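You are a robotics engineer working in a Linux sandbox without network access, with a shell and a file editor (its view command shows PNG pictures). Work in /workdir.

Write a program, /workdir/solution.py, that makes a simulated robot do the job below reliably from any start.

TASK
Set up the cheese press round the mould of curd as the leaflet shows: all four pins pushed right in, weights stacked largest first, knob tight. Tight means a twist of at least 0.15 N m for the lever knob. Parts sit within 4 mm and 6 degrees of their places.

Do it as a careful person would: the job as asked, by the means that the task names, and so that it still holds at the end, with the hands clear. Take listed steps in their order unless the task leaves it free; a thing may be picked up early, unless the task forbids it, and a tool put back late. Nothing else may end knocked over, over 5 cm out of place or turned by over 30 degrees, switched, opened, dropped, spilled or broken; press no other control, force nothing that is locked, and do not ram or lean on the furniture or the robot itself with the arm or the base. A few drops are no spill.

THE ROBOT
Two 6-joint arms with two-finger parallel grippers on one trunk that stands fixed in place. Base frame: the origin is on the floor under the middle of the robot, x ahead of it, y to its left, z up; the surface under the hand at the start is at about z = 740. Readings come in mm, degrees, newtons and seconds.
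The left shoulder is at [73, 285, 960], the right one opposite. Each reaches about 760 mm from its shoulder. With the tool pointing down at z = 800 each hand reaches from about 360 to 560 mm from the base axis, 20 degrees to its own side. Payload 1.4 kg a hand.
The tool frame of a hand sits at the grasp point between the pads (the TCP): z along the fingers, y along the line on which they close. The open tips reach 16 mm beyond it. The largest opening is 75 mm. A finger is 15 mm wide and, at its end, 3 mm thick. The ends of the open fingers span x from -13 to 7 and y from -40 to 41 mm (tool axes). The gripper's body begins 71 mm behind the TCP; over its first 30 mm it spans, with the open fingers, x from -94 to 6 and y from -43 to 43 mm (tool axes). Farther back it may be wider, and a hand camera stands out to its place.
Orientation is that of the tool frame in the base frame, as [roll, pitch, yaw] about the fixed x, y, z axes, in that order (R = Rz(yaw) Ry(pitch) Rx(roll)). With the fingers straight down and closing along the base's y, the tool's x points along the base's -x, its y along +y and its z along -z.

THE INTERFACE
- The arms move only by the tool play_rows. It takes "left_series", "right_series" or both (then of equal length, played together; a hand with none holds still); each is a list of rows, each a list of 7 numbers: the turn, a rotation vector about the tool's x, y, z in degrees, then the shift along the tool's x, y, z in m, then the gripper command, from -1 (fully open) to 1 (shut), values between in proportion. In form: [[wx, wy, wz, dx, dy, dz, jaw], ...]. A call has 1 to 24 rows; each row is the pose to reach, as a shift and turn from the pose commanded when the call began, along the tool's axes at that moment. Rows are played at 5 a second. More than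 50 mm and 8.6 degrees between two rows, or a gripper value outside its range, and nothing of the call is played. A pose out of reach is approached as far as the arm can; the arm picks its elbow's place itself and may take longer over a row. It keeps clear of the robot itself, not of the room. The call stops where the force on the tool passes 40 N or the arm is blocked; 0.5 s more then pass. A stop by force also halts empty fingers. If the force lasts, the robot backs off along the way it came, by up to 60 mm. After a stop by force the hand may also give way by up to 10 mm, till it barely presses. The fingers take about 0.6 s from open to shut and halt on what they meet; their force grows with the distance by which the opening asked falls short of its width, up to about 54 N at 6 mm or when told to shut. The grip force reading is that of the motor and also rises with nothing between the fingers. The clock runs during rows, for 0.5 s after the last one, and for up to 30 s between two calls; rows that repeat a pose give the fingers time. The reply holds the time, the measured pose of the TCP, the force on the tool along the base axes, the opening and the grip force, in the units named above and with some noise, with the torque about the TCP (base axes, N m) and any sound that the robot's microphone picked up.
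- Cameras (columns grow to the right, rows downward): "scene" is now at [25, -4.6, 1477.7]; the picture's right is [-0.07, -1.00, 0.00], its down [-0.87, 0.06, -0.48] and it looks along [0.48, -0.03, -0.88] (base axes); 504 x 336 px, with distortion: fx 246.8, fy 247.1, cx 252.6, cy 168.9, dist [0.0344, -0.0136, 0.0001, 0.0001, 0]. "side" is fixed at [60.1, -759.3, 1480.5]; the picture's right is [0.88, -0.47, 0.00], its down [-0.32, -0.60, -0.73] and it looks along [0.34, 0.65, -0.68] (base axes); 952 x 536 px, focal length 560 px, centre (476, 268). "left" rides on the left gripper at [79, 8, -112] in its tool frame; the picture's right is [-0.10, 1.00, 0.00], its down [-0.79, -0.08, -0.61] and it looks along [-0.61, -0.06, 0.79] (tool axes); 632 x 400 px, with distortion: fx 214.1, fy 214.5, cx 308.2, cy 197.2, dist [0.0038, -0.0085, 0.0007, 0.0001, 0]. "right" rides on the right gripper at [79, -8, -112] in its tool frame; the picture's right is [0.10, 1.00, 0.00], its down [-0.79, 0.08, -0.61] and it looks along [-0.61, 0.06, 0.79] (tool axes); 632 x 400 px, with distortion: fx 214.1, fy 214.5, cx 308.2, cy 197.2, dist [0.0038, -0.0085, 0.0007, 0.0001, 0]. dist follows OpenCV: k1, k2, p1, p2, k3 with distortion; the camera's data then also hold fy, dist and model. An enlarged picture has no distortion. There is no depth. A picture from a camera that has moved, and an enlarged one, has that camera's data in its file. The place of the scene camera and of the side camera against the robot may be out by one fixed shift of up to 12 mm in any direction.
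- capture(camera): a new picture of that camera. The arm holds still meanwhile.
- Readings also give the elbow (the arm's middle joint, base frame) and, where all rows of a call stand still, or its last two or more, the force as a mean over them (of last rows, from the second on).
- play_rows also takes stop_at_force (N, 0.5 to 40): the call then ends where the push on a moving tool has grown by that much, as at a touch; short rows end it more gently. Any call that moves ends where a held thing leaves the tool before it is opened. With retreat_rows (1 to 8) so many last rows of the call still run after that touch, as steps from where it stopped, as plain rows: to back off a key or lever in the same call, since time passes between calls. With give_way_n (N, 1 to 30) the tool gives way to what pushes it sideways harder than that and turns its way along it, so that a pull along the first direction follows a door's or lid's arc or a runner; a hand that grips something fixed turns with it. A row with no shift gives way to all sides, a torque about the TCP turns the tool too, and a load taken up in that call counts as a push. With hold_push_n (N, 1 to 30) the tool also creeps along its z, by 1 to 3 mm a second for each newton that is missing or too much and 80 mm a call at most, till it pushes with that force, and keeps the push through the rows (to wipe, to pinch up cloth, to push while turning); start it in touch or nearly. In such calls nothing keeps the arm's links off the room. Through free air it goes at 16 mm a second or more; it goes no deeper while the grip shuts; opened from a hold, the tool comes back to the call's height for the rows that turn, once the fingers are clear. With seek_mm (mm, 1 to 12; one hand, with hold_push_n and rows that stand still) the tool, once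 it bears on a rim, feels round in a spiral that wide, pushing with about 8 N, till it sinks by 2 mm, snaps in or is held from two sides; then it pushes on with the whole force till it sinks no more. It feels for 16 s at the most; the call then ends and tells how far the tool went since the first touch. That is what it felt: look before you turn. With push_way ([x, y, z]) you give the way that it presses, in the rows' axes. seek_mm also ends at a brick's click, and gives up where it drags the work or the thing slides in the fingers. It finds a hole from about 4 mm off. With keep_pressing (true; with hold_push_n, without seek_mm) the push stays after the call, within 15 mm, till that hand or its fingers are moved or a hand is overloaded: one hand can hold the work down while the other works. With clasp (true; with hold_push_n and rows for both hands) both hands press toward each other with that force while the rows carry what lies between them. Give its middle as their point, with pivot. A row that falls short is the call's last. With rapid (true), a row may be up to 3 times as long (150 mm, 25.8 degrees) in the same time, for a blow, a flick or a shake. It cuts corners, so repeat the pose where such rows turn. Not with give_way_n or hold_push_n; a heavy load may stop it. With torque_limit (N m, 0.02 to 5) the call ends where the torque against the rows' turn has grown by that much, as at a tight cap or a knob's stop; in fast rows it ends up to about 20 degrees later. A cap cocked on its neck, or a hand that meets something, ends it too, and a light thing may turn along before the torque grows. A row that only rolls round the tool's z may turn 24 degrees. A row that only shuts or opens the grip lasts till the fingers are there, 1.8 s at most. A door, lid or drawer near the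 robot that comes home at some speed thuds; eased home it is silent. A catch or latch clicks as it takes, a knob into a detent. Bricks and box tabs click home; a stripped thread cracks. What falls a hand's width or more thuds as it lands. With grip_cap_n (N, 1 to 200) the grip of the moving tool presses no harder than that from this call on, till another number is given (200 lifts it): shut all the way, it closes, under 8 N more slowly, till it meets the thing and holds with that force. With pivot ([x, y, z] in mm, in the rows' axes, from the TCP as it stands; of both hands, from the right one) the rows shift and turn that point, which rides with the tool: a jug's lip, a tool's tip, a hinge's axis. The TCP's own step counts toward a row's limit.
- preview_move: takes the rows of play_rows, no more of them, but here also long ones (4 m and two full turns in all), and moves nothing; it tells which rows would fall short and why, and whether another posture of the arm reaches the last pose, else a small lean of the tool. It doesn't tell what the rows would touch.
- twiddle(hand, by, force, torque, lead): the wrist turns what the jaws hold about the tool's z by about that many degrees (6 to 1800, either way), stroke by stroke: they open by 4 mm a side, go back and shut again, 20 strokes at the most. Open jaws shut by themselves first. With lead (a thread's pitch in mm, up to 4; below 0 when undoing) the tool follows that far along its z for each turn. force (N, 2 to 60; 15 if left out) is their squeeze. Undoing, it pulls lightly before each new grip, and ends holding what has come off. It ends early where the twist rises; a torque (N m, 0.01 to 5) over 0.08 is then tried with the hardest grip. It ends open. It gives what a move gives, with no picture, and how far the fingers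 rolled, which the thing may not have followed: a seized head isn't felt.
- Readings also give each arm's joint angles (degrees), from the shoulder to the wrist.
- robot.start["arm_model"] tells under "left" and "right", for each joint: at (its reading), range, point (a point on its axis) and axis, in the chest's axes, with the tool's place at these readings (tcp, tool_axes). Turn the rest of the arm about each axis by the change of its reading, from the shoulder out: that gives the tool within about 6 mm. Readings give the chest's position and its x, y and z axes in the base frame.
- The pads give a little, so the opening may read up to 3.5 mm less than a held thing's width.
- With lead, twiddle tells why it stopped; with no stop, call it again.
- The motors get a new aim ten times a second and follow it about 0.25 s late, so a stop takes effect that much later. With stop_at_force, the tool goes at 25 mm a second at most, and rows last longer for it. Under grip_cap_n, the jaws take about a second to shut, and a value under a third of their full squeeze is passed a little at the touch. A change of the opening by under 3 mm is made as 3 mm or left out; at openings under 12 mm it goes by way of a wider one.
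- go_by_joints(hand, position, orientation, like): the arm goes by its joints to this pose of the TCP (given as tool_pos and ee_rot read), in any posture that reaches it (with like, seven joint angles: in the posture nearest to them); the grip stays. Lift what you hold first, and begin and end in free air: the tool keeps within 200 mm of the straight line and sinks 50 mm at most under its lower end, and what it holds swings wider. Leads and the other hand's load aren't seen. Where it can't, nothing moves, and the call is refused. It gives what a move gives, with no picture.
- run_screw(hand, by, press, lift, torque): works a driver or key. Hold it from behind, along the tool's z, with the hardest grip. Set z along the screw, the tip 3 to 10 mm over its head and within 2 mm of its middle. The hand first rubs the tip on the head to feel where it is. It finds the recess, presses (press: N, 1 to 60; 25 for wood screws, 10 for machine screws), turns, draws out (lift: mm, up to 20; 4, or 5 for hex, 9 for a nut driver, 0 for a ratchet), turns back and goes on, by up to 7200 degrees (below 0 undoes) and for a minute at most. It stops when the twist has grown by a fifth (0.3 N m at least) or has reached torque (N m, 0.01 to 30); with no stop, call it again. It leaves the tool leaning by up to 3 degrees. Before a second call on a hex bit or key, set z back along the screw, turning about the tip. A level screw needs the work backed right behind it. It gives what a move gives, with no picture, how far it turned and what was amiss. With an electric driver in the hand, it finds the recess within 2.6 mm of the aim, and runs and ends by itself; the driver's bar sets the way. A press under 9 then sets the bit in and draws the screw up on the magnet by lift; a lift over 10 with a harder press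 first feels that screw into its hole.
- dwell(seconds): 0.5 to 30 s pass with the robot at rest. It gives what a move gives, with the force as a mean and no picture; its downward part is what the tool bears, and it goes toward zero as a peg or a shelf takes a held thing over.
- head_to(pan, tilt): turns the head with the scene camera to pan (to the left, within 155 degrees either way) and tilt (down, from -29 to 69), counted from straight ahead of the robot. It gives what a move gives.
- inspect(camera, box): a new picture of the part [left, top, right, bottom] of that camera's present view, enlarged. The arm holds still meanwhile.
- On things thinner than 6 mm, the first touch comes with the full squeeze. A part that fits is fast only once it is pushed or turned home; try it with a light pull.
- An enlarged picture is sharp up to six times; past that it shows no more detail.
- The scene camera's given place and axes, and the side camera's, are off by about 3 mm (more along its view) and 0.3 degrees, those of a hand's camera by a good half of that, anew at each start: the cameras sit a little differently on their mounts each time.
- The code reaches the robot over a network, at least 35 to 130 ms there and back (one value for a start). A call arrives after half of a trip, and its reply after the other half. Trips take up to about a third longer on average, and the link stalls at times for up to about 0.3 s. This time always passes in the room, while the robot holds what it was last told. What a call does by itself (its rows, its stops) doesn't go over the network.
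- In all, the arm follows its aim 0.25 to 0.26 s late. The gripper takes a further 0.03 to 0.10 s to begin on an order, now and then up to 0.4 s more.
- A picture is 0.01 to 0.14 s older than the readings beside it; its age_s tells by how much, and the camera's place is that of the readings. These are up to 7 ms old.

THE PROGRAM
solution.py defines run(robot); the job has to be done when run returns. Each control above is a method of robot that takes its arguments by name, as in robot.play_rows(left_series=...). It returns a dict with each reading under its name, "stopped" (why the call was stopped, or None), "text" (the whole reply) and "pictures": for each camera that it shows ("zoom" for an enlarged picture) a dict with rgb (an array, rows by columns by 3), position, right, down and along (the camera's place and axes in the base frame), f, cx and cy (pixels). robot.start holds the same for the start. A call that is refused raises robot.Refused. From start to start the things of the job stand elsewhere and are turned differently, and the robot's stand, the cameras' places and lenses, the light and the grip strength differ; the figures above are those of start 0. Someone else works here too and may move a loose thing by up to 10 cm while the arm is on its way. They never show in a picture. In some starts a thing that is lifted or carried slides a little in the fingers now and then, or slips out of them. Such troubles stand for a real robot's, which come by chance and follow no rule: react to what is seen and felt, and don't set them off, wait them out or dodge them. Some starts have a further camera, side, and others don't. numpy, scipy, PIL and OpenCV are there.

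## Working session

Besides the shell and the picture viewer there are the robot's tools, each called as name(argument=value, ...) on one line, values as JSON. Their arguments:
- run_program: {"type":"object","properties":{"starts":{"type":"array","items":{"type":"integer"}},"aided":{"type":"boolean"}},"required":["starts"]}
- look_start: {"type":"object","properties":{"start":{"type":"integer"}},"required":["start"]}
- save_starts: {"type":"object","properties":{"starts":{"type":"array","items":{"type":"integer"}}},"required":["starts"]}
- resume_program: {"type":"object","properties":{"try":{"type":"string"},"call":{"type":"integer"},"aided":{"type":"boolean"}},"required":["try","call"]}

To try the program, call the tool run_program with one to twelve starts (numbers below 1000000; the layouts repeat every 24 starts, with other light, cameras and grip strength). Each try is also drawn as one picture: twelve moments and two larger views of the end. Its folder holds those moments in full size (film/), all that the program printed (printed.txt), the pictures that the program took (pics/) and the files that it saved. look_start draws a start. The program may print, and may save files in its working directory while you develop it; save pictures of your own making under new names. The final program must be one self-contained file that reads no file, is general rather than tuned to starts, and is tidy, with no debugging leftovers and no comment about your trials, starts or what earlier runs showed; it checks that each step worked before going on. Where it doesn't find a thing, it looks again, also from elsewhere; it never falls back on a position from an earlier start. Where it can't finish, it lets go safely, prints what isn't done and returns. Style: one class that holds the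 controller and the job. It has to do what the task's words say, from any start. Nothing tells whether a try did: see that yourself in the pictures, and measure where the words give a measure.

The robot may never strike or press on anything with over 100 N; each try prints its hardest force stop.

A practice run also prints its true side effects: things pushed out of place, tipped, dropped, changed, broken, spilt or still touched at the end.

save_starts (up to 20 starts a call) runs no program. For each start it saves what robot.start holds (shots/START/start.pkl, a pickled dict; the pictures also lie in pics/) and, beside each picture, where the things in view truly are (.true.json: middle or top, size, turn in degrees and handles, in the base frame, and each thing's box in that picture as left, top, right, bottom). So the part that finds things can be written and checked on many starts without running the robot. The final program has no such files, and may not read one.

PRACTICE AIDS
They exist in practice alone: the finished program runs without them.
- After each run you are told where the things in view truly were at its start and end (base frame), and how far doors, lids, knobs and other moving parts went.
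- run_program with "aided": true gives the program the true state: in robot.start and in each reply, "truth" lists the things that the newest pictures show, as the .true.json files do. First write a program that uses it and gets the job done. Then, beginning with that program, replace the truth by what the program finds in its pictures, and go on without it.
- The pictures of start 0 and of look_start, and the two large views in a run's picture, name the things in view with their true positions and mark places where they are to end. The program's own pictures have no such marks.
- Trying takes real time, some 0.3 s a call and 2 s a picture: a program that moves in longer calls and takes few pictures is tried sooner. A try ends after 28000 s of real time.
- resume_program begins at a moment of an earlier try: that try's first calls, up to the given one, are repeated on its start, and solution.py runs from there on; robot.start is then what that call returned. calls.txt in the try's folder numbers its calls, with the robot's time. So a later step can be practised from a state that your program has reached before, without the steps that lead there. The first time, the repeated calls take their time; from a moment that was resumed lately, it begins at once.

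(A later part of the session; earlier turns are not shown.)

```bash
cd /workdir && sed -n 1375,1612p solution.py
```

```text
    """The controller of the two arms, and the job."""

    def __init__(self, robot):
        self.robot, start = robot, robot.start
        self.parts, self.fixtures = {}, [Record(kind="robot", form=SHAPES["robot"], pose=pose())]
        self.head, self.head_fault, self.table = None, pose(), None
        self.rack = []  # the pins' rest, and the pins that still lie in it
        self.arms = [make_arm(name, start["arm_model"][name], np.array(start["chest position"]))
                     for name in ("left", "right")]
        for arm in self.arms:
            arm.command = self.read_pose(start, arm)
            arm.motor = arm.link = angles_for(arm, arm.command)
            arm.opening, arm.jaw, arm.held, arm.centre = 75.0, -1.0, None, np.zeros(3)
            self.calibrate_lens(arm, start["pictures"][arm.name], start)

    @property
    def things(self):
        return [part for part in self.parts.values() if part.pose is not None] + self.fixtures

    def others(self, *left_out):
        return [thing for thing in self.things if not among(thing, left_out)]

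    # ---- moving an arm

    @staticmethod
    def read_pose(reply, arm):
        rotation = Rotation.from_euler("xyz", reply[f"{arm.name}_ee_rot"], degrees=True)
        return pose(reply[f"{arm.name}_tool_pos"], rotation.as_matrix())

    def note(self, reply, mover=None, path=()):
        """Takes in a reply's readings; the links follow the motors through the play along the mover's path."""
        for arm in self.arms:
            motor = angles_for(arm.read, self.read_pose(reply, arm))
            for angles in [*(path + motor - path[-1] if arm is mover else ()), motor]:
                arm.link = np.clip(arm.link, angles - PLAY, angles + PLAY)
            moved = np.linalg.norm(motor - arm.motor)
            kept = np.r_[np.full(6, np.exp(-moved / 30)), np.ones(15)]
            arm.faults.mean *= kept
            arm.faults.cov *= np.outer(kept, kept)
            loosen(arm.faults, 0.2 * np.sqrt(1 - kept[:6] ** 2))
            arm.motor, arm.opening = motor, reply[f"{arm.name}_opening"]
            if arm.held:
                arm.held.pose = self.tool(arm) @ arm.in_hand
        for arm in self.arms:
            if arm.held and (arm.opening < 0.2 * arm.width or "left the tool" in str(reply["stopped"])):
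                part, arm.held = arm.held, None
                part.lost = True
                self.load(arm)
                raise Trouble(f"the {part.label} slipped out of the fingers")
        return reply

    @staticmethod
    def angles(arm):
        """Where the joints truly stand."""
        return arm.link + joint_faults(arm, arm.link)

    def tool(self, arm):
        return tool_at(arm, self.angles(arm))

    def play(self, arm, commands, **limits):
        """Sends joint angles as rows, with more rows between them where a step would be too long.

        Where the robot finds a row too near to its own body, that is given a wider berth from then on.
        """
        tools, last, reply = [], arm.command, None
        for tool in tool_at(arm.read, np.clip(commands, arm.limits[:, 0] + 2.2, arm.limits[:, 1] - 2.2)):
            length, angle = apart(last, tool)
            count = int(max(length / 48, angle / 8.3)) + 1
            tools += [between(last, tool, k / count) for k in range(1, count + 1)]
            last = tool
        for first in range(0, len(tools), 24):
            moves = [inverse(arm.command) @ tool for tool in tools[first:first + 24]]
            rows = [[*map(float, turn_of(move)), *map(float, move[:3, 3] / 1000), arm.jaw] for move in moves]
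            reply = self.robot.play_rows(**{f"{arm.name}_series": rows}, **limits)
            arm.command = arm.command @ moves[-1]
            arm.command[:3, :3] = turn(turn_of(arm.command))
            if reply["stopped"]:
                arm.command = self.read_pose(reply, arm)
                break
            if "out of reach" in reply["text"]:
                if "robot's body" in reply["text"]:
                    self.fixtures[0].pose = shifted(self.fixtures[0].pose, (5, 0, 5))
                self.pin_down(arm, reply)
                raise Trouble(f"the {arm.name} arm fell short")
        return reply

    def pin_down(self, arm, reply):
        """Makes the pose that an arm has got to its commanded one, after a call that ended at an unknown row."""
        arm.command = self.read_pose(reply, arm)
        try:
            reply = self.robot.go_by_joints(hand=arm.name, position=reply[f"{arm.name}_tool_pos"],
                                            orientation=reply[f"{arm.name}_ee_rot"], like=reply[f"{arm.name}_joint angles"])
        except self.robot.Refused:
            loosen(arm.drag, FRICTION)
        self.note(reply)

    def drive(self, arm, path, push=None, free=True, **limits):
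        """Follows true joint angles, leading each joint by its friction, play and sag; free moves refine those.

        A push is a force, or one for each step, that the tool is to exert on top of that, with its point of the tool.
        """
        if not np.isfinite(path).all():
            raise Trouble(f"the {arm.name} arm can't reach")
        links = path - joint_faults(arm, path - joint_faults(arm, path))
        link, way, motors, ways = arm.link, np.zeros(6), [], []
        for goal in links:
            moving = (np.abs(goal - link) > 0.04) | ((goal - link) * way > 0)
            link, way = np.where(moving, goal, link), np.where(moving, np.sign(goal - link), way)
            motors.append(np.where(way == 0, arm.motor, link + way * PLAY))
            ways.append(way)
        motors, ways = np.array(motors), np.array(ways)
        per_kg = torques(arm, path, 9.81 * Z, arm.centre) / STIFFNESS
        commands = motors + arm.drag.mean[:6] + ways * arm.drag.mean[6:12] + per_kg * arm.drag.mean[12]
        if push is not None:
            commands += torques(arm, path, *push) / STIFFNESS
        travel = np.linalg.norm(motors[-1] - arm.motor)
        reply = self.play(arm, [*commands, commands[-1]], **limits)
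        self.note(reply, None if reply["stopped"] else arm, motors)
        if free and reply["stopped"]:
            raise Trouble(f"the {arm.name} arm was {reply['stopped']}")
        loosen(arm.drag, np.r_[np.full(6, min(0.04 + 0.012 * travel, 0.35)), FRICTION * min(0.02 + 0.004 * travel, 0.12)])
        if free and way.any():
            rates = np.c_[np.eye(6), np.diag(way), per_kg[-1]][way != 0]
            miss, doubt = (motors[-1] - arm.motor)[way != 0], rates @ arm.drag.cov @ rates.T + 0.015 * np.eye(len(rates))
            gain = arm.drag.cov @ rates.T @ np.linalg.inv(doubt) * min(25 / (miss @ np.linalg.solve(doubt, miss) + 1e-6), 1)
            arm.drag.mean += gain @ miss
            arm.drag.cov -= gain @ rates @ arm.drag.cov
            arm.drag.mean[6:12] = np.clip(arm.drag.mean[6:12], 0.3 * FRICTION, 2.5 * FRICTION)
        return reply

    def slide(self, arm, tool, step=12.0, **how):
        """Takes the tool straight to a pose, slowing down at the end."""
        path = line(arm, self.tool(arm), tool, step)
        last = path[-2] if len(path) > 1 else self.angles(arm)
        self.drive(arm, np.vstack([path[:-1], last + np.outer((0.6, 0.9, 1), path[-1] - last)]), **how)

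    def back_off(self, arm, shift):
        """Shifts the tool as far along a straight line as the arm allows."""
        path = line(arm, self.tool(arm), shifted(self.tool(arm), shift))
        count = np.argmin(np.r_[leeway(arm, path) > min(2, leeway(arm, self.angles(arm))), False])
        if count:
            self.slide(arm, tool_at(arm, path[count - 1]))

    def withdraw(self, arm):
        """Backs the hand out of a tight place, along the roomiest of a few straight ways."""
        tool, spheres, things = self.tool(arm), self.spheres(arm), self.others(arm.held)
        shifts = [HOVER * unit(up * Z - back * tool[:3, 2]) for up, back in ((1, 0), (1, 1), (0, 1), (-0.7, 1))]
        paths = [line(arm, tool, shifted(tool, shift), 8) for shift in shifts]
        rooms = [room_for(arm, path, spheres, things).mean() if leeway(arm, path).min() > 0 else -99 for path in paths]
        self.back_off(arm, shifts[np.argmax(rooms)])

    def run_up(self, arm, tool, way):
        """Comes to a pose along a way from a little farther back, so that friction holds each joint from a known side."""
        goal = angles_for(arm, tool)
        run = goal - angles_for(arm, shifted(tool, -14 * way))
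        run = np.where(run < -0.1, -1, 1) * np.maximum(np.abs(run), LEAST_RUN)
        back = line(arm, self.tool(arm), tool_at(arm, goal - run))
        self.drive(arm, np.vstack([back, goal - np.outer((1, 0.88, 0.65, 0.42, 0.22, 0.08, 0), run)]))

    def approach(self, arm, tool, way, tolerance, points=(PAD,), tries=3):
        """Repeats the run-up till points of the tool come to their places; a miss along the way counts less."""
        for _ in range(tries):
            self.run_up(arm, tool, way)
            misses = carry(tool, points) - carry(self.tool(arm), points)
            if np.linalg.norm(misses - 0.7 * np.outer(misses @ way, way), axis=1).max() < tolerance:
                break

    def plunge(self, arm, shift):
        """Goes on slowly from a run-up, with every joint led as it is."""
        tool = self.tool(arm)
        path = line(arm, tool, shifted(tool, shift), 1.6) - self.angles(arm)
        self.note(self.play(arm, angles_for(arm.read, arm.command) + np.vstack([path, path[-1]])))

    def spheres(self, arm, opening=None):
        rows = hand_spheres(arm, max(arm.opening, opening or 0))
        return np.vstack([rows, part_spheres(arm.held.form, arm.in_hand)]) if arm.held else rows

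    def travel(self, arm, tool, opening=None):
        """Takes the tool to a pose along a free way, with empty jaws going to an opening meanwhile."""
        goal, spheres = angles_for(arm, tool), self.spheres(arm, opening)
        level = arm.in_hand[:3, 2] if arm.held and arm.held.kind == "mould" and not toppled(arm.held) else None
        if leeway(arm, goal) < 1:
            raise Trouble(f"the {arm.name} arm can't reach")
        for seed in range(5):
            corners = route(arm, self.angles(arm), goal, spheres, self.others(arm.held), level, seed)
            if corners is not None:
                break
        else:
            raise Trouble(f"no free way for the {arm.name} arm")
        if opening:
            arm.jaw = 1 - opening / 37.5
        path = spread_out(arm, corners, 30 if arm.held else 38)
        path = np.vstack([path[0], path, path[-1], path[-1]])
        self.drive(arm, (path[:-2] + 2 * path[1:-1] + path[2:]) / 4)

    def rest(self, arm, rows=1, **limits):
        """Takes the lead off the joints, so that the arm stays where it is without pressing on anything."""
        self.drive(arm, np.array([self.angles(arm)] * rows), free=False, **limits)

    def set_jaws(self, arm, opening, **limits):
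        arm.jaw = 1 - min(opening, 75) / 37.5
        self.rest(arm, 5, **limits)

    @staticmethod
    def parked(arm):
        return arm.side * arm.motor[0] > 80 and tool_at(arm, arm.motor)[2, 3] > 950

    def park(self, arm):
        if not self.parked(arm):
            self.travel(arm, aim((60, arm.side * 560, 980), arm.side * 90, 10), 75)

    # ---- looking

    def calibrate_lens(self, arm, picture, reply):
        """Finds where a hand's camera truly sits on it, from the open fingers in its picture."""
        view, tool = make_view(picture), self.read_pose(reply, arm)
        fingers = Record(form=hand_shape(reply[f"{arm.name}_opening"] - 1.3, 1.0), pose=tool)
        fingers.form.edges = fingers.form.edges[fingers.form.edges[:, 2] > -30]
        fit([view], [fingers], [freedom([fingers], tool[:3, 3], 0, 2)], rough=1, widths=(4, 2.5))
        arm.lens = copy_at(view, inverse(fingers.pose if fingers.support > 0.4 else tool) @ view.pose)

    def steady(self, arm):
        """Waits till an arm has come to rest."""
        for _ in range(6):
            before = self.tool(arm)
            self.note(self.robot.dwell(seconds=0.5))
            if apart(before, self.tool(arm))[0] < 0.6:
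                break

    def hand_view(self, arm, points=None):
        """A picture from a hand, enlarged round the points if any are given, placed where the hand truly is."""
        lens = copy_at(arm.lens, self.tool(arm) @ arm.lens.pose)
        if points is None:
            picture = self.robot.capture(camera=arm.name)["pictures"][arm.name]
        else:
            picture = self.robot.inspect(camera=arm.name, box=zoom_box(lens, points, 0.25))["pictures"]["zoom"]
        return copy_at(make_view(picture), lens.pose)
```

```bash
cd /workdir && sed -n 1612,2175p solution.py
```

```text
    def press_parts(self):
        return [part for part in self.parts.values() if part.mounted]

    def follow_slip(self, part, views, hand):
        """Moves the held part in the fingers if the pictures show it clearly better elsewhere."""
        best, around = Record(merit=-1), [hand, *self.others(part)]
        for turns, shifts, handicap in SLIPS[:2] if part.kind == "pin" and len(views) == 1 else SLIPS:
            handicap *= 1 if len(views) > 1 else 2
            if best.merit < 0.8 - handicap:
                trial = copy_at(part, part.pose)
                loose = freedom([trial], carry(hand.pose, PAD), turns, shifts, hand.pose[:3, :3])
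                fit(views[::-1], [trial], [loose], around, handicap > 0, (4, 2.5))
                trial.merit = trial.support - handicap
                best = trial if trial.merit > best.merit else best
        part.pose = best.pose

    def match(self, arm, hand, views, above, focus, seated, width):
        """Fits the hand, what it holds and the things about it to its pictures and to any from above.

        The part in focus is searched for more widely, and in all directions if it has just been seated.
        Where there are enlarged pictures, only the press counts beside these parts. Gives how many edge points
        the surroundings should show, and how many of them are borne out.
        """
        before, press, held, close = hand.pose, self.press_parts(), [arm.held] * bool(arm.held), len(views) > 1
        rates = tool_rates(arm, arm.link)
        prior = rates @ arm.faults.cov @ rates.T
        modes = np.linalg.cholesky(prior)
        freedoms = [Record(members=[*views, hand, *held], centre=before[:3, 3], modes=modes)]
        bodies = [[thing] for thing in self.others(*press, *self.rack, *held) if thing.kind not in UNMODELLED] + [self.rack]
        sought = [focus] if seated else next((body for body in [press, *bodies] if among(focus, body)), [])
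        bodies = [body for body in bodies if body and (among(focus, body) or not close)]
        if sought:
            turns, shifts = (0, 0, min(300 / sought[0].form.radius, 8)), (3, 3, 0)
            if focus.askew:
                turns, shifts = (3, 3, turns[2]), 3
            if seated:
                turns, shifts = SEATED.get(focus.kind, (1.5, (1.5, 1.5, 3)))
            freedoms.append(freedom(sought, carry(focus.pose, focus.form.centre), width * np.array(turns),
                                    width * np.array(shifts), focus.pose[:3, :3] if seated else np.eye(3)))
        rough = len(freedoms)
        freedoms += [freedom(held, carry(before, PAD), 0.5, 0.5)] * len(held)
        freedoms += [freedom([part], part.pose[:3, 3], 0, (0.6, 0.6, 0)) for part in press[1:] if part is not focus]
        freedoms += [freedom(body, body[0].pose[:3, 3], (0, 0, 0.4), (0.8, 0.8, 0))
                     for body in bodies + [press] * bool(press and not close) if not among(focus, body)]
        loose = [thing for body in bodies for thing in body]
        if above:
            freedoms.append(freedom(above, before[:3, 3], 0.3, 4))
            fit(above, press, freedoms[-1:], [hand, *held], 1, (6, 3))
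        spread = fit(above + views, press + held + loose, freedoms, [hand, self.fixtures[0]], rough, (6, 4, 2.5))
        gain = arm.faults.cov @ rates.T @ np.linalg.inv(prior)
        for _ in range(3):
            now = self.tool(arm)
            amend(arm, gain @ np.r_[turn_of(hand.pose @ inverse(now)), (hand.pose - now)[:3, 3]])
        arm.faults.cov = arm.faults.cov - gain @ (prior - modes @ spread[:6, :6] @ modes.T) @ gain.T
        if held:
            arm.in_hand = inverse(hand.pose) @ arm.held.pose
        around = press + [thing for thing in loose if thing is not focus]
        return sum(thing.seen for thing in around), sum(thing.seen * thing.support for thing in around)

    def look(self, arm, focus=None, spots=(), seated=False, width=1.0):
        """Corrects what is believed by new pictures from a hand; spots, each a set of points, ask for enlarged ones."""
        self.steady(arm)
        views, above = [self.hand_view(arm)] + [self.hand_view(arm, points) for points in spots], []
        hand, press = Record(kind="hand", form=hand_shape(arm.opening), pose=self.tool(arm)), self.press_parts()
        if arm.held:
            self.follow_slip(arm.held, views, hand)
            if spots and arm.held.kind in HIDING:
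                above = [self.head_view(carry(arm.held.pose, list(itertools.product((-120, 120), (-30, 30), (-70, 30)))))]
        records = [arm, arm.faults, hand, *views, *above, *self.things]
        start, best = snapshot(records), Record(merit=-1)
        for shift, offset, handicap in DOUBTS:
            restore(start)
            loosen(arm.faults, np.repeat((0.12, offset), 6))
            if shift and press:
                shifting = freedom(press, press[0].pose[:3, 3], (0, 0, shift / 3), (shift, shift, 0))
                fit(views[:1], press, [shifting], [hand, *self.others(*press)], 1, (6, 4))
            seen, borne = self.match(arm, hand, views, above, focus, seated, width)
            if borne / max(seen, 150) - handicap > best.merit:
                best = Record(merit=borne / max(seen, 150) - handicap, state=snapshot(records))
            if best.merit > 0.42 or seen < 150:
                break
        restore(best.state)
        return views, [hand]

    def head_view(self, points=None):
        """A picture from the head, enlarged round the points if any are given."""
        if points is None:
            view = self.head = make_view(self.robot.capture(camera="scene")["pictures"]["scene"])
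        else:
            box = zoom_box(self.head, points, 1 / 6)
            view = make_view(self.robot.inspect(camera="scene", box=box)["pictures"]["zoom"])
        return copy_at(view, self.head_fault @ view.pose)

    def table_views(self):
        """Pictures of the whole table from the head, with the arms out of the way."""
        for arm in self.arms:
            self.park(arm)
        self.note(self.robot.head_to(pan=0, tilt=60))
        return [self.head_view()] + [self.head_view(list(itertools.product((200, 800), (y - 250, y + 250), [TABLE])))
                                     for y in (-480, 480, 0)]

    def align_head(self, views, shifts, free_things=()):
        """Corrects the head camera's place by the known things in its pictures."""
        before = views[0].pose
        fit(views[1:], [thing for thing in self.things if thing.kind not in UNMODELLED],
            [freedom(views, before[:3, 3], (0.3, 0.3, 0), shifts)]
            + [freedom([thing], thing.pose[:3, 3], (0, 0, 3), (20, 20, 0)) for thing in free_things],
            widths=(4, 4, 2.5, 2.5))
        self.head_fault = views[0].pose @ inverse(before) @ self.head_fault

    def add_part(self, name, kind, place):
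        self.parts[name] = Record(name=name, kind=kind, label=f"{name} weight" if kind in WEIGHTS else name, pose=place,
                                  form=SHAPES[kind], lost=place is None, mounted=False, askew=False, mishaps=0, refuted=[])

    def survey(self):
        """Finds the table and all that stands on it."""
        self.parts, self.fixtures[1:] = {}, [Record(kind="unseen", form=SHAPES["unseen"], pose=pose())]
        views = self.table_views()
        self.fixtures.pop()
        self.table = table_top(views)
        for kind in SEARCHED:
            finds = search(views, kind, self.things, self.table)
            place = finds[0].pose if finds and finds[0].score > (0.2 if kind == "leaflet" else SURE) else None
            if kind in MASS:
                self.add_part(kind, kind, place)
            elif place is not None:
                self.fixtures.append(Record(kind=kind, form=SHAPES[kind], pose=place))
        self.align_head(views, (0, 0, 8), self.things)
        if not any(part.lost for part in self.parts.values()):
            self.fixtures += strangers(views, self.things, self.table)
        rack = next((thing for thing in self.fixtures if thing.kind == "full rack"), None)
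        places = sorted([rack.pose @ place for place in RACK_PLACES], key=lambda place: place[0, 3]) if rack else [None] * 4
        for name, place in zip(PINS, places):
            self.add_part(name, "pin", place)
        if rack:
            rack.kind, rack.form = "rack", SHAPES["rack"]
        self.rack = [rack, *(part for part in self.parts.values() if part.kind == "pin")] if rack else []

    def unrack(self, part):
        self.rack = [thing for thing in self.rack if thing is not part]

    def sightings(self):
        """Pictures of the table from the head and then from a raised hand at several places.

        Each set comes with the hands that hide things in it, and with the means to enlarge a part of it.
        """
        views = self.table_views()
        self.align_head(views, 3)
        yield views, [], self.head_view
        for arm in self.arms:
            for x, y, heading in ((300, 150, 0), (590, 380, -50), (330, 480, -10), (280, -20, 0)):
                with contextlib.suppress(Trouble):
                    self.make_room(arm)
                    self.travel(arm, aim((x, arm.side * y, 1000), arm.side * heading, 20))
                    yield *self.look(arm), functools.partial(self.hand_view, arm)

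    def search_seat(self, part):
        """Looks from the head whether a part is in its seat or on the way into it."""
        target, press, known = seat_of(part.name, self.parts), self.press_parts(), self.others(part)
        view = self.head_view(target.goals[0][:3, 3] + 130 * np.vstack([np.eye(3), -np.eye(3)]))
        fit([view], press, [freedom([view], press[0].pose[:3, 3], 0.3, 4)], rough=1, widths=(6, 3))
        image = evidence(view, part.form, known, self.table)
        return [judge(view, image, copy_at(part, shifted(target.goals[0], -short * target.way)), known, 1.0, 1.5)
                for short in np.arange(0, target.depth, 6)]

    def find(self, part):
        """Searches for a part from one place after another, and looks closely at whatever may be it."""
        finds, part.lost = [], True
        self.unrack(part)

        def merit(found):
            off = 0 if part.pose is None else apart(found.pose, part.pose)[0]
            return found.score - max(off - 150, 0) / 2000 - 0.15 * sum(lies_alike(found, place) for place in part.refuted)

        for views, hands, enlarge in self.sightings():
            known, spots = self.others(part) + hands, []
            if not hands and self.parts["frame"].mounted and part.kind != "frame":
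                finds += self.search_seat(part)
            for hint in sorted(search(views, part.kind, known, self.table, True), key=merit, reverse=True):
                spot = carry(hint.pose, part.form.centre)
                if max(map(merit, finds), default=0) > CERTAIN or hint.score < 0.15 or len(spots) == 5:
                    break
                if all(np.linalg.norm(spot - other) > 45 for other in spots):
                    spots.append(spot)
                    closer = enlarge(spot + (part.form.radius + 15) * np.vstack([np.eye(3), -np.eye(3)]))
                    finds += search([closer], part.kind, known, self.table, True)
            if max(map(merit, finds), default=0) > SURE:
                break
        if max(map(merit, finds), default=0) < 0.7 * SURE:
            raise Trouble(f"the {part.label} is nowhere to be seen")
        part.pose, part.lost = max(finds, key=merit).pose, False
        part.askew = apart(part.pose, resting(part.kind, part.pose[:3, 3], bearing(part.pose[:, 0]))) > (1, 1)

    @staticmethod
    def doubt(part, words):
        """Gives a step up and has its part searched for anew, with less trust in the place where it seemed to be."""
        part.lost = True
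        part.refuted.append(part.pose)
        raise Trouble(words)

    # ---- handling a part

    def make_room(self, arm):
        for other in self.arms:
            if other is not arm:
                self.park(other)

    def load(self, arm, part=None, share=1.0):
        """Tells the controller what weight the hand bears."""
        mass = share * MASS[part.kind] if part else 0.0
        arm.drag.cov[12], arm.drag.cov[:, 12] = 0, 0
        arm.drag.mean[12], arm.drag.cov[12, 12] = mass, (0.3 * mass) ** 2
        if part:
            arm.centre = carry(arm.in_hand, MASS_CENTRE.get(part.kind, part.form.centre))

    def grip(self, part, plan):
        """Goes to a part, looks where it truly lies, and shuts the jaws on it."""
        arm, expected = plan.arm, part.pose
        least = SHOWN.get(part.kind, 0.4) * (0.55 if any(lies_alike(part, place) for place in part.refuted) else 1)
        self.make_room(arm)
        self.travel(arm, shifted(part.pose @ plan.grasp, -HOVER * plan.way), plan.opening)
        for height in (0.45 * HOVER, 0):
            self.look(arm, part, seated=plan.seated)
            if part.support < least and not plan.seated:
                self.look(arm, part, [surroundings(part, part.form.centre)])
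            if part.support < least:
                part.pose = expected
                self.doubt(part, f"the {part.label} is not where it was")
            self.approach(arm, shifted(part.pose @ plan.grasp, -height * plan.way), plan.way, 5 if height else 1.5)
        self.set_jaws(arm, 0, grip_cap_n=200)
        if not -4.5 < arm.opening - plan.width < 3:
            self.set_jaws(arm, plan.opening)
            self.back_off(arm, -HOVER * plan.way)
            part.lost = part.mishaps > 0
            raise Trouble(f"the {part.label} did not come between the pads")
        self.unrack(part)
        arm.held, arm.in_hand, arm.width, part.askew = part, inverse(plan.grasp), plan.width, False
        self.load(arm, part)

    def check_hold(self, arm, focus=None, spots=()):
        """Looks how the held part sits in the fingers."""
        self.look(arm, focus, spots)
        if arm.held.support < max(0.7 * SHOWN.get(arm.held.kind, 0), 0.24):
            raise Trouble(f"the {arm.held.label} is not seen in the hand")

    def take(self, part, plan):
        self.grip(part, plan)
        self.back_off(plan.arm, HOVER * Z)
        self.check_hold(plan.arm)

    def let_go(self, arm, away, opening=None):
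        """Hands the weight over to what the part rests on, opens the jaws and backs away."""
        self.load(arm)
        self.rest(arm, 2)
        arm.held = None
        self.set_jaws(arm, opening or arm.width + 12)
        self.back_off(arm, away)

    def lay(self, arm, goal):
        """Sets the held part down on the table."""
        part = arm.held
        self.travel(arm, shifted(goal, 30 * Z) @ inverse(arm.in_hand))
        self.check_hold(arm)
        self.approach(arm, shifted(goal, 4 * Z) @ inverse(arm.in_hand), -Z, 3)
        self.plunge(arm, -8 * Z)
        self.let_go(arm, HOVER * (Z if goal[2, 2] > 0.99 else -self.tool(arm)[:3, 2]))
        part.pose = goal

    def shift(self, part, target, reserved=(), later=None, bound=np.inf):
< truncated lines 271-278 >
...n True
        return False

    def clear_spot(self, part, target, reserved=()):
        """Shifts the round parts off a spot that would suit a part; tells whether it shifted any."""
        small = [other for other in self.others(part) if other.kind in ROUND and not other.mounted]
        around = self.others(part, *small)
        plan = best_relay(self.arms, part, target, around, free_spots(part, [*around, *reserved], self.on_table, ROOMS[0]))
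        laid = plan and copy_at(part, plan.goal)
        return laid and any([self.shift(other, None, [*reserved, laid]) for other in small
                             if gaps_between([laid], other.pose[None, :3, 3], other.form.high[0], 40.0) < ROOMS[0]])

    def set_upright(self, part):
        """Stands a toppled part up again, in as many goes as that takes."""
        for room in (*ROOMS, *ROOMS):
            spots = free_spots(part, self.others(part), self.on_table, room) if toppled(part) else ()
            plan = len(spots) and best_righting(self.arms, part, self.others(part), spots)
            if plan:
                self.take(part, plan)
                self.lay(plan.arm, plan.goal)
                self.find(part)
        if toppled(part):
            self.doubt(part, f"the {part.label} can't be stood up")

    def on_table(self, points):
        return within(self.table, points, 25) & (points[..., 0] > 200)

    # ---- the frame

    def haul(self, frame, plan):
        """Lifts the frame just clear of the table and takes it through the plan."""
        arm, before = plan.arm, frame.pose
        self.grip(frame, plan)
        change = frame.pose @ inverse(before)
        tools = [shifted(between(change @ place, place, min(k / 4, 1)), 12 * Z) @ plan.grasp
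                 for k, place in enumerate(plan.places)]
        tools = [self.tool(arm), tools[0], *tools]
        for first in range(0, len(tools) - 1, 5):
            path = np.vstack([line(arm, a, b, 15) for a, b in zip(tools[first:], tools[first + 1:first + 6])])
            if self.drive(arm, path, free=False)["stopped"]:
                frame.mishaps += 1
                break
        else:
            self.slide(arm, shifted(tools[-1], -16 * Z), free=False)
        self.leave_frame(arm)

    def leave_frame(self, arm):
        frame = arm.held
        self.let_go(arm, -HOVER * self.tool(arm)[:3, 2], 70)
        frame.pose = resting("frame", frame.pose[:3, 3], bearing(frame.pose[:, 0]))
        self.look(arm, frame, width=2.5)
        if frame.support < 0.3:
            self.find(frame)

    def move_aside(self, part, stand):
        """Lays a part out of the frame's way, if it can be where one carry takes it to its seat; tells whether it did."""
        self.set_upright(part)
        frame = self.parts["frame"]
        there = copy_at(frame, stand.pose)
        reserved, later = [there, *[copy_at(frame, place) for place in stand.way[::3]]], self.others(part, frame) + [there]
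        target = seat_of(part.name, {**self.parts, "frame": there})
        return (part.kind in ("bar", "lever") and self.shift(part, target, reserved, later)
                or self.shift(part, None, reserved, later)
                or self.clear_spot(part, None, reserved) and self.shift(part, None, reserved, later))

    def place_frame(self, frame):
        """Stands the frame with its front to the robot where the hands reach all of it, clearing the way first."""
        movable = set(MASS) - {"pin"}
        for _ in range(16):
            stand = best_stand(self.arms, frame, self.others(frame), movable)
            if not stand:
                break
            length, angle = apart(frame.pose, stand.pose)
            if length < 14 and angle < 5:
                frame.mounted = True
                return
            blocking = stand.blocking or [
                part for part in self.parts.values() if part.kind in movable and part is not frame
                and screened(self.arms, part, self.others(part, frame), copy_at(frame, stand.pose))]
            blocking.sort(key=lambda part: -part.form.radius)
            if not blocking:
                plan = best_haul(self.arms, frame, stand.pose, self.others(frame))
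                if not plan:
                    break
                self.haul(frame, plan)
            elif not any(self.move_aside(part, stand) for part in blocking):
                movable.remove(blocking[0].kind)
        raise Trouble("the frame can't be brought within reach")

    # ---- fitting a part

    def aim_at(self, part, goal):
        """A part's seat as it now is, with the one of its poses that is nearest to the goal."""
        target = seat_of(part.name, self.parts)
        target.goal = min(target.goals, key=lambda place: apart(place, goal)[1])
        target.across = np.linalg.svd(target.way[None])[2][1:]
        target.leads = np.array(LEADS.get(part.kind, [(0, 0, 0)]), float)
        level = part.kind == "pin"
        target.run = unit(target.way - 0.45 * level * Z)  # a pin comes down to its hole, over the bar's edge
        target.slack = 7.0 if level else 3.0
        return target

    @staticmethod
    def short_of(part, target):
        """How far a part still has to go into its seat."""
        return ((carry(target.goal, target.leads) - carry(part.pose, target.leads)) @ target.way).max()

    @staticmethod
    def tool_for(arm, target, short, aside=(0, 0)):
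        return shifted(target.goal, aside @ target.across - short * target.way) @ inverse(arm.in_hand)

    def rub(self, arm, target, short, middle, size, force, phase=0.0, drag=0.4):
        """Presses the held part lightly on the rim and rubs it round in a spiral, so that it drops in where it fits."""
        out = np.sqrt(np.linspace(0, 1, 22))
        angle = 5 * np.pi * out + phase
        offsets = middle + size * out[:, None] * np.c_[np.cos(angle), np.sin(angle)]
        tools = np.array([self.tool_for(arm, target, short, aside) for aside in offsets])
        forces = force * (target.way + drag * unit(np.gradient(offsets, axis=0)) @ target.across)
        self.drive(arm, angles_for(arm, tools), (forces, carry(arm.in_hand, target.leads).mean(0)), free=False)

    def feed(self, arm, target, aside):
        """Takes the held part on into its seat, wriggling it where it sticks; gives how far it is short then."""
        short, wriggles = self.short_of(arm.held, target), 0
        grip = dict(grip_cap_n=SOFT_GRIP) if arm.held.kind == "pin" else {}
        while True:
            wanted = short - 20 if short > 22 else -1 - target.slack
            self.slide(arm, self.tool_for(arm, target, wanted, aside), 5, free=False, **grip)
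            short, last = self.short_of(arm.held, target), short
            if wanted < 0 and short < target.slack or last - short < 2.5 and wriggles == 3:
                return short
            if last - short < 2.5:
                wriggles += 1
                self.rub(arm, target, short - 3, aside, 1.5 + 0.7 * wriggles, 1.5 + 0.5 * wriggles, 2.0 * wriggles)
                short = self.short_of(arm.held, target)

    def line_up(self, arm, goal):
        """Holds the part just before its seat and looks closely at both."""
        part, target = arm.held, self.aim_at(arm.held, goal)
        self.run_up(arm, self.tool_for(arm, target, target.depth + 2 * target.slack), target.run)
        self.check_hold(arm, spots=[surroundings(part, lead) for lead in target.leads])
        return self.aim_at(part, goal)

    def draw_out(self, arm, target, room):
        """Takes the held part back out of its seat, and grips it hard again."""
        self.slide(arm, self.tool_for(arm, target, target.depth + room), 6, free=False)
        self.rest(arm, 2, grip_cap_n=200)

    def insert(self, arm, goal):
        """Takes the held part to its seat and into it, feeling round about where it meets the rim."""
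        part, frame = arm.held, self.parts["frame"]
        target = self.aim_at(part, goal)
        self.travel(arm, self.tool_for(arm, target, target.depth + 25))
        self.check_hold(arm, None if part.kind in HIDING else frame)
        for count, aside in enumerate(PECKS):
            target = self.line_up(arm, goal)
            inside = max(target.depth - 4, 1.5)
            self.approach(arm, self.tool_for(arm, target, target.depth + GATE, aside), target.run, 0.7,
                          carry(arm.in_hand, target.leads), 2)
            self.plunge(arm, target.way * (self.short_of(part, target) - max(target.depth - 7, -2)))
            for phase in (0, np.pi):
                if self.short_of(part, target) > inside:
                    self.rub(arm, target, target.depth - 1, aside, 2.5 + 0.2 * count, 2.0, phase + count)
            if self.short_of(part, target) < inside and self.feed(arm, target, aside) < target.slack:
                return target
            self.draw_out(arm, target, target.slack + 2)
        raise Trouble(f"the {part.label} does not go in")

    def centre(self, arm, target):
        """Lifts a part that has play in its seat and sets it down again, making up for how far it has strayed."""
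        aside = np.zeros(2)
        for _ in range(3):
            strayed = target.across @ (arm.held.pose - target.goal)[:3, 3]
            if np.linalg.norm(strayed) < 0.9:
                break
            aside -= 0.8 * strayed
            self.approach(arm, self.tool_for(arm, target, GATE, aside), target.way, 0.7, tries=2)
            self.plunge(arm, target.way * (self.short_of(arm.held, target) + 1))

    def carry_plan(self, part):
        """How to take a part to its seat; it is first laid elsewhere if it can't well get there as it lies."""
        target = seat_of(part.name, self.parts)
        self.set_upright(part)
        plan = best_carry(self.arms, part, target, self.others(part))
        if not in_seat(part, target) and (not plan or plan.cost > 7 + part.mishaps):
            if (self.shift(part, target, bound=plan.cost - 2 if plan else np.inf)
                    or not plan and self.clear_spot(part, target) and self.shift(part, target)):
                plan = best_carry(self.arms, part, target, self.others(part))
        if not plan:
            self.doubt(part, f"no hand can take the {part.label} to its place")
        return plan

    def push_home(self, arm, target):
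        """Lets go of a pin and pushes it right in with the shut fingers."""
        home = shifted(target.goal @ inverse(arm.in_hand), -4 * target.way)
        self.let_go(arm, -30 * target.way)
        self.set_jaws(arm, 0)
        self.slide(arm, home, 5, free=False)
        self.back_off(arm, -30 * target.way)
        self.back_off(arm, 60 * Z - 15 * target.way)

    def leave_seated(self, arm, target):
        """Lets go of a part in its seat and looks how it sits there, a second time from farther off if it seems amiss."""
        part = arm.held
        if part.kind == "pin":
            self.push_home(arm, target)
        else:
            self.let_go(arm, -(target.depth + 25) * target.way)
        for again in (False, True):
            if again:
                self.withdraw(arm)
            part.pose = target.goal = self.aim_at(part, target.goal).goal
            self.look(arm, part, [surroundings(part, part.form.centre)] if part.form.radius < 45 else (), seated=True)
            if part.support > 0.25 and self.sits_right(part):
                return
        if part.support <= 0.25:
            self.find(part)

    def sits_right(self, part):
        target = self.aim_at(part, part.pose)
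        off = np.linalg.norm(carry(part.pose, part.form.centre) - carry(target.goal, part.form.centre))
        return self.short_of(part, target) < 4 and off < 4.5 and angle_between(part.pose[:3, 2], target.goal[:3, 2]) < 6

    def mount(self, part):
        """Takes a part to its seat; one that is in it but not right in is seated anew."""
        if not self.sits_right(part):
            plan = self.carry_plan(part)
            if plan.seated:
                self.grip(part, plan)
                self.draw_out(plan.arm, self.aim_at(part, plan.goal), 25)
            else:
                self.take(part, plan)
            target = self.insert(plan.arm, plan.goal)
            if part.kind == "mould":
                self.centre(plan.arm, target)
            if part.kind == "knob":
                self.start_thread(plan.arm)
            self.leave_seated(plan.arm, target)
        if not self.sits_right(part):
            raise Trouble(f"the {part.label} is not right in its place")
        part.pose, part.mounted = self.aim_at(part, part.pose).goal, True

    # ---- the knob

    def start_thread(self, arm):
        """Turns the knob a little as it is held, pressing it lightly on the thread."""
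        tool, centre = self.tool(arm), arm.held.pose[:3, 3]
        path = angles_for(arm, np.array([about(centre, -Z * angle) @ tool for angle in range(0, 31, 5)]))
        self.drive(arm, path[:np.argmin(np.r_[leeway(arm, path) > 5, False]) or 1], (-2 * Z, PAD), free=False)

    def look_at_knob(self, arm):
        """Finds the knob's height on the spindle anew; gives how far it still stands above the weights."""
        knob = self.parts["knob"]
        self.look(arm, knob, [surroundings(knob, knob.form.centre)], seated=True)
        lever = self.parts["lever"].pose
        local = inverse(lever) @ knob.pose
        height = np.clip(local[2, 3], THREAD_END, THREAD_START)
        knob.pose = lever @ upright((SPINDLE, 0, height), bearing(local[:, 0]))
        return local[2, 3] - THREAD_END

    def tighten(self, knob):
        """Screws the knob down stroke by stroke, till it is seen on the weights and resists one fresh grip after another."""
        stroke = best_stroke(self.arms, knob, self.others(knob))
        if not stroke:
            raise Trouble("no hand can turn the knob")
        arm, resisted = stroke.arm, 0
        self.make_room(arm)
        self.travel(arm, pose(knob.pose[:3, 3] + 30 * Z) @ stroke.tools[0], KNOB_OPENING)
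        for count in range(60):
            if resisted or count % 4 == 0:
                gap = self.look_at_knob(arm)
                if resisted >= 2 and gap < 0.45 * resisted:
                    return
                self.slide(arm, pose(knob.pose[:3, 3]) @ stroke.tools[0])
            path = angles_for(arm, pose(knob.pose[:3, 3]) @ stroke.tools)
            self.set_jaws(arm, 0, grip_cap_n=20)
            if arm.opening < 26:
                raise Trouble("the knob did not come between the pads")
            stopped = self.drive(arm, path, free=False, torque_limit=TIGHT)["stopped"]
            resisted = resisted + 1 if "torque" in str(stopped) else 0
            self.set_jaws(arm, KNOB_OPENING)
            self.drive(arm, path[np.linalg.norm(path - self.angles(arm), axis=1).argmin()::-1])
        raise Trouble("the knob does not get tight")

    # ---- the whole job

    def put_aside(self, arm):
        """Lays what a hand holds on a free spot of the table."""
```

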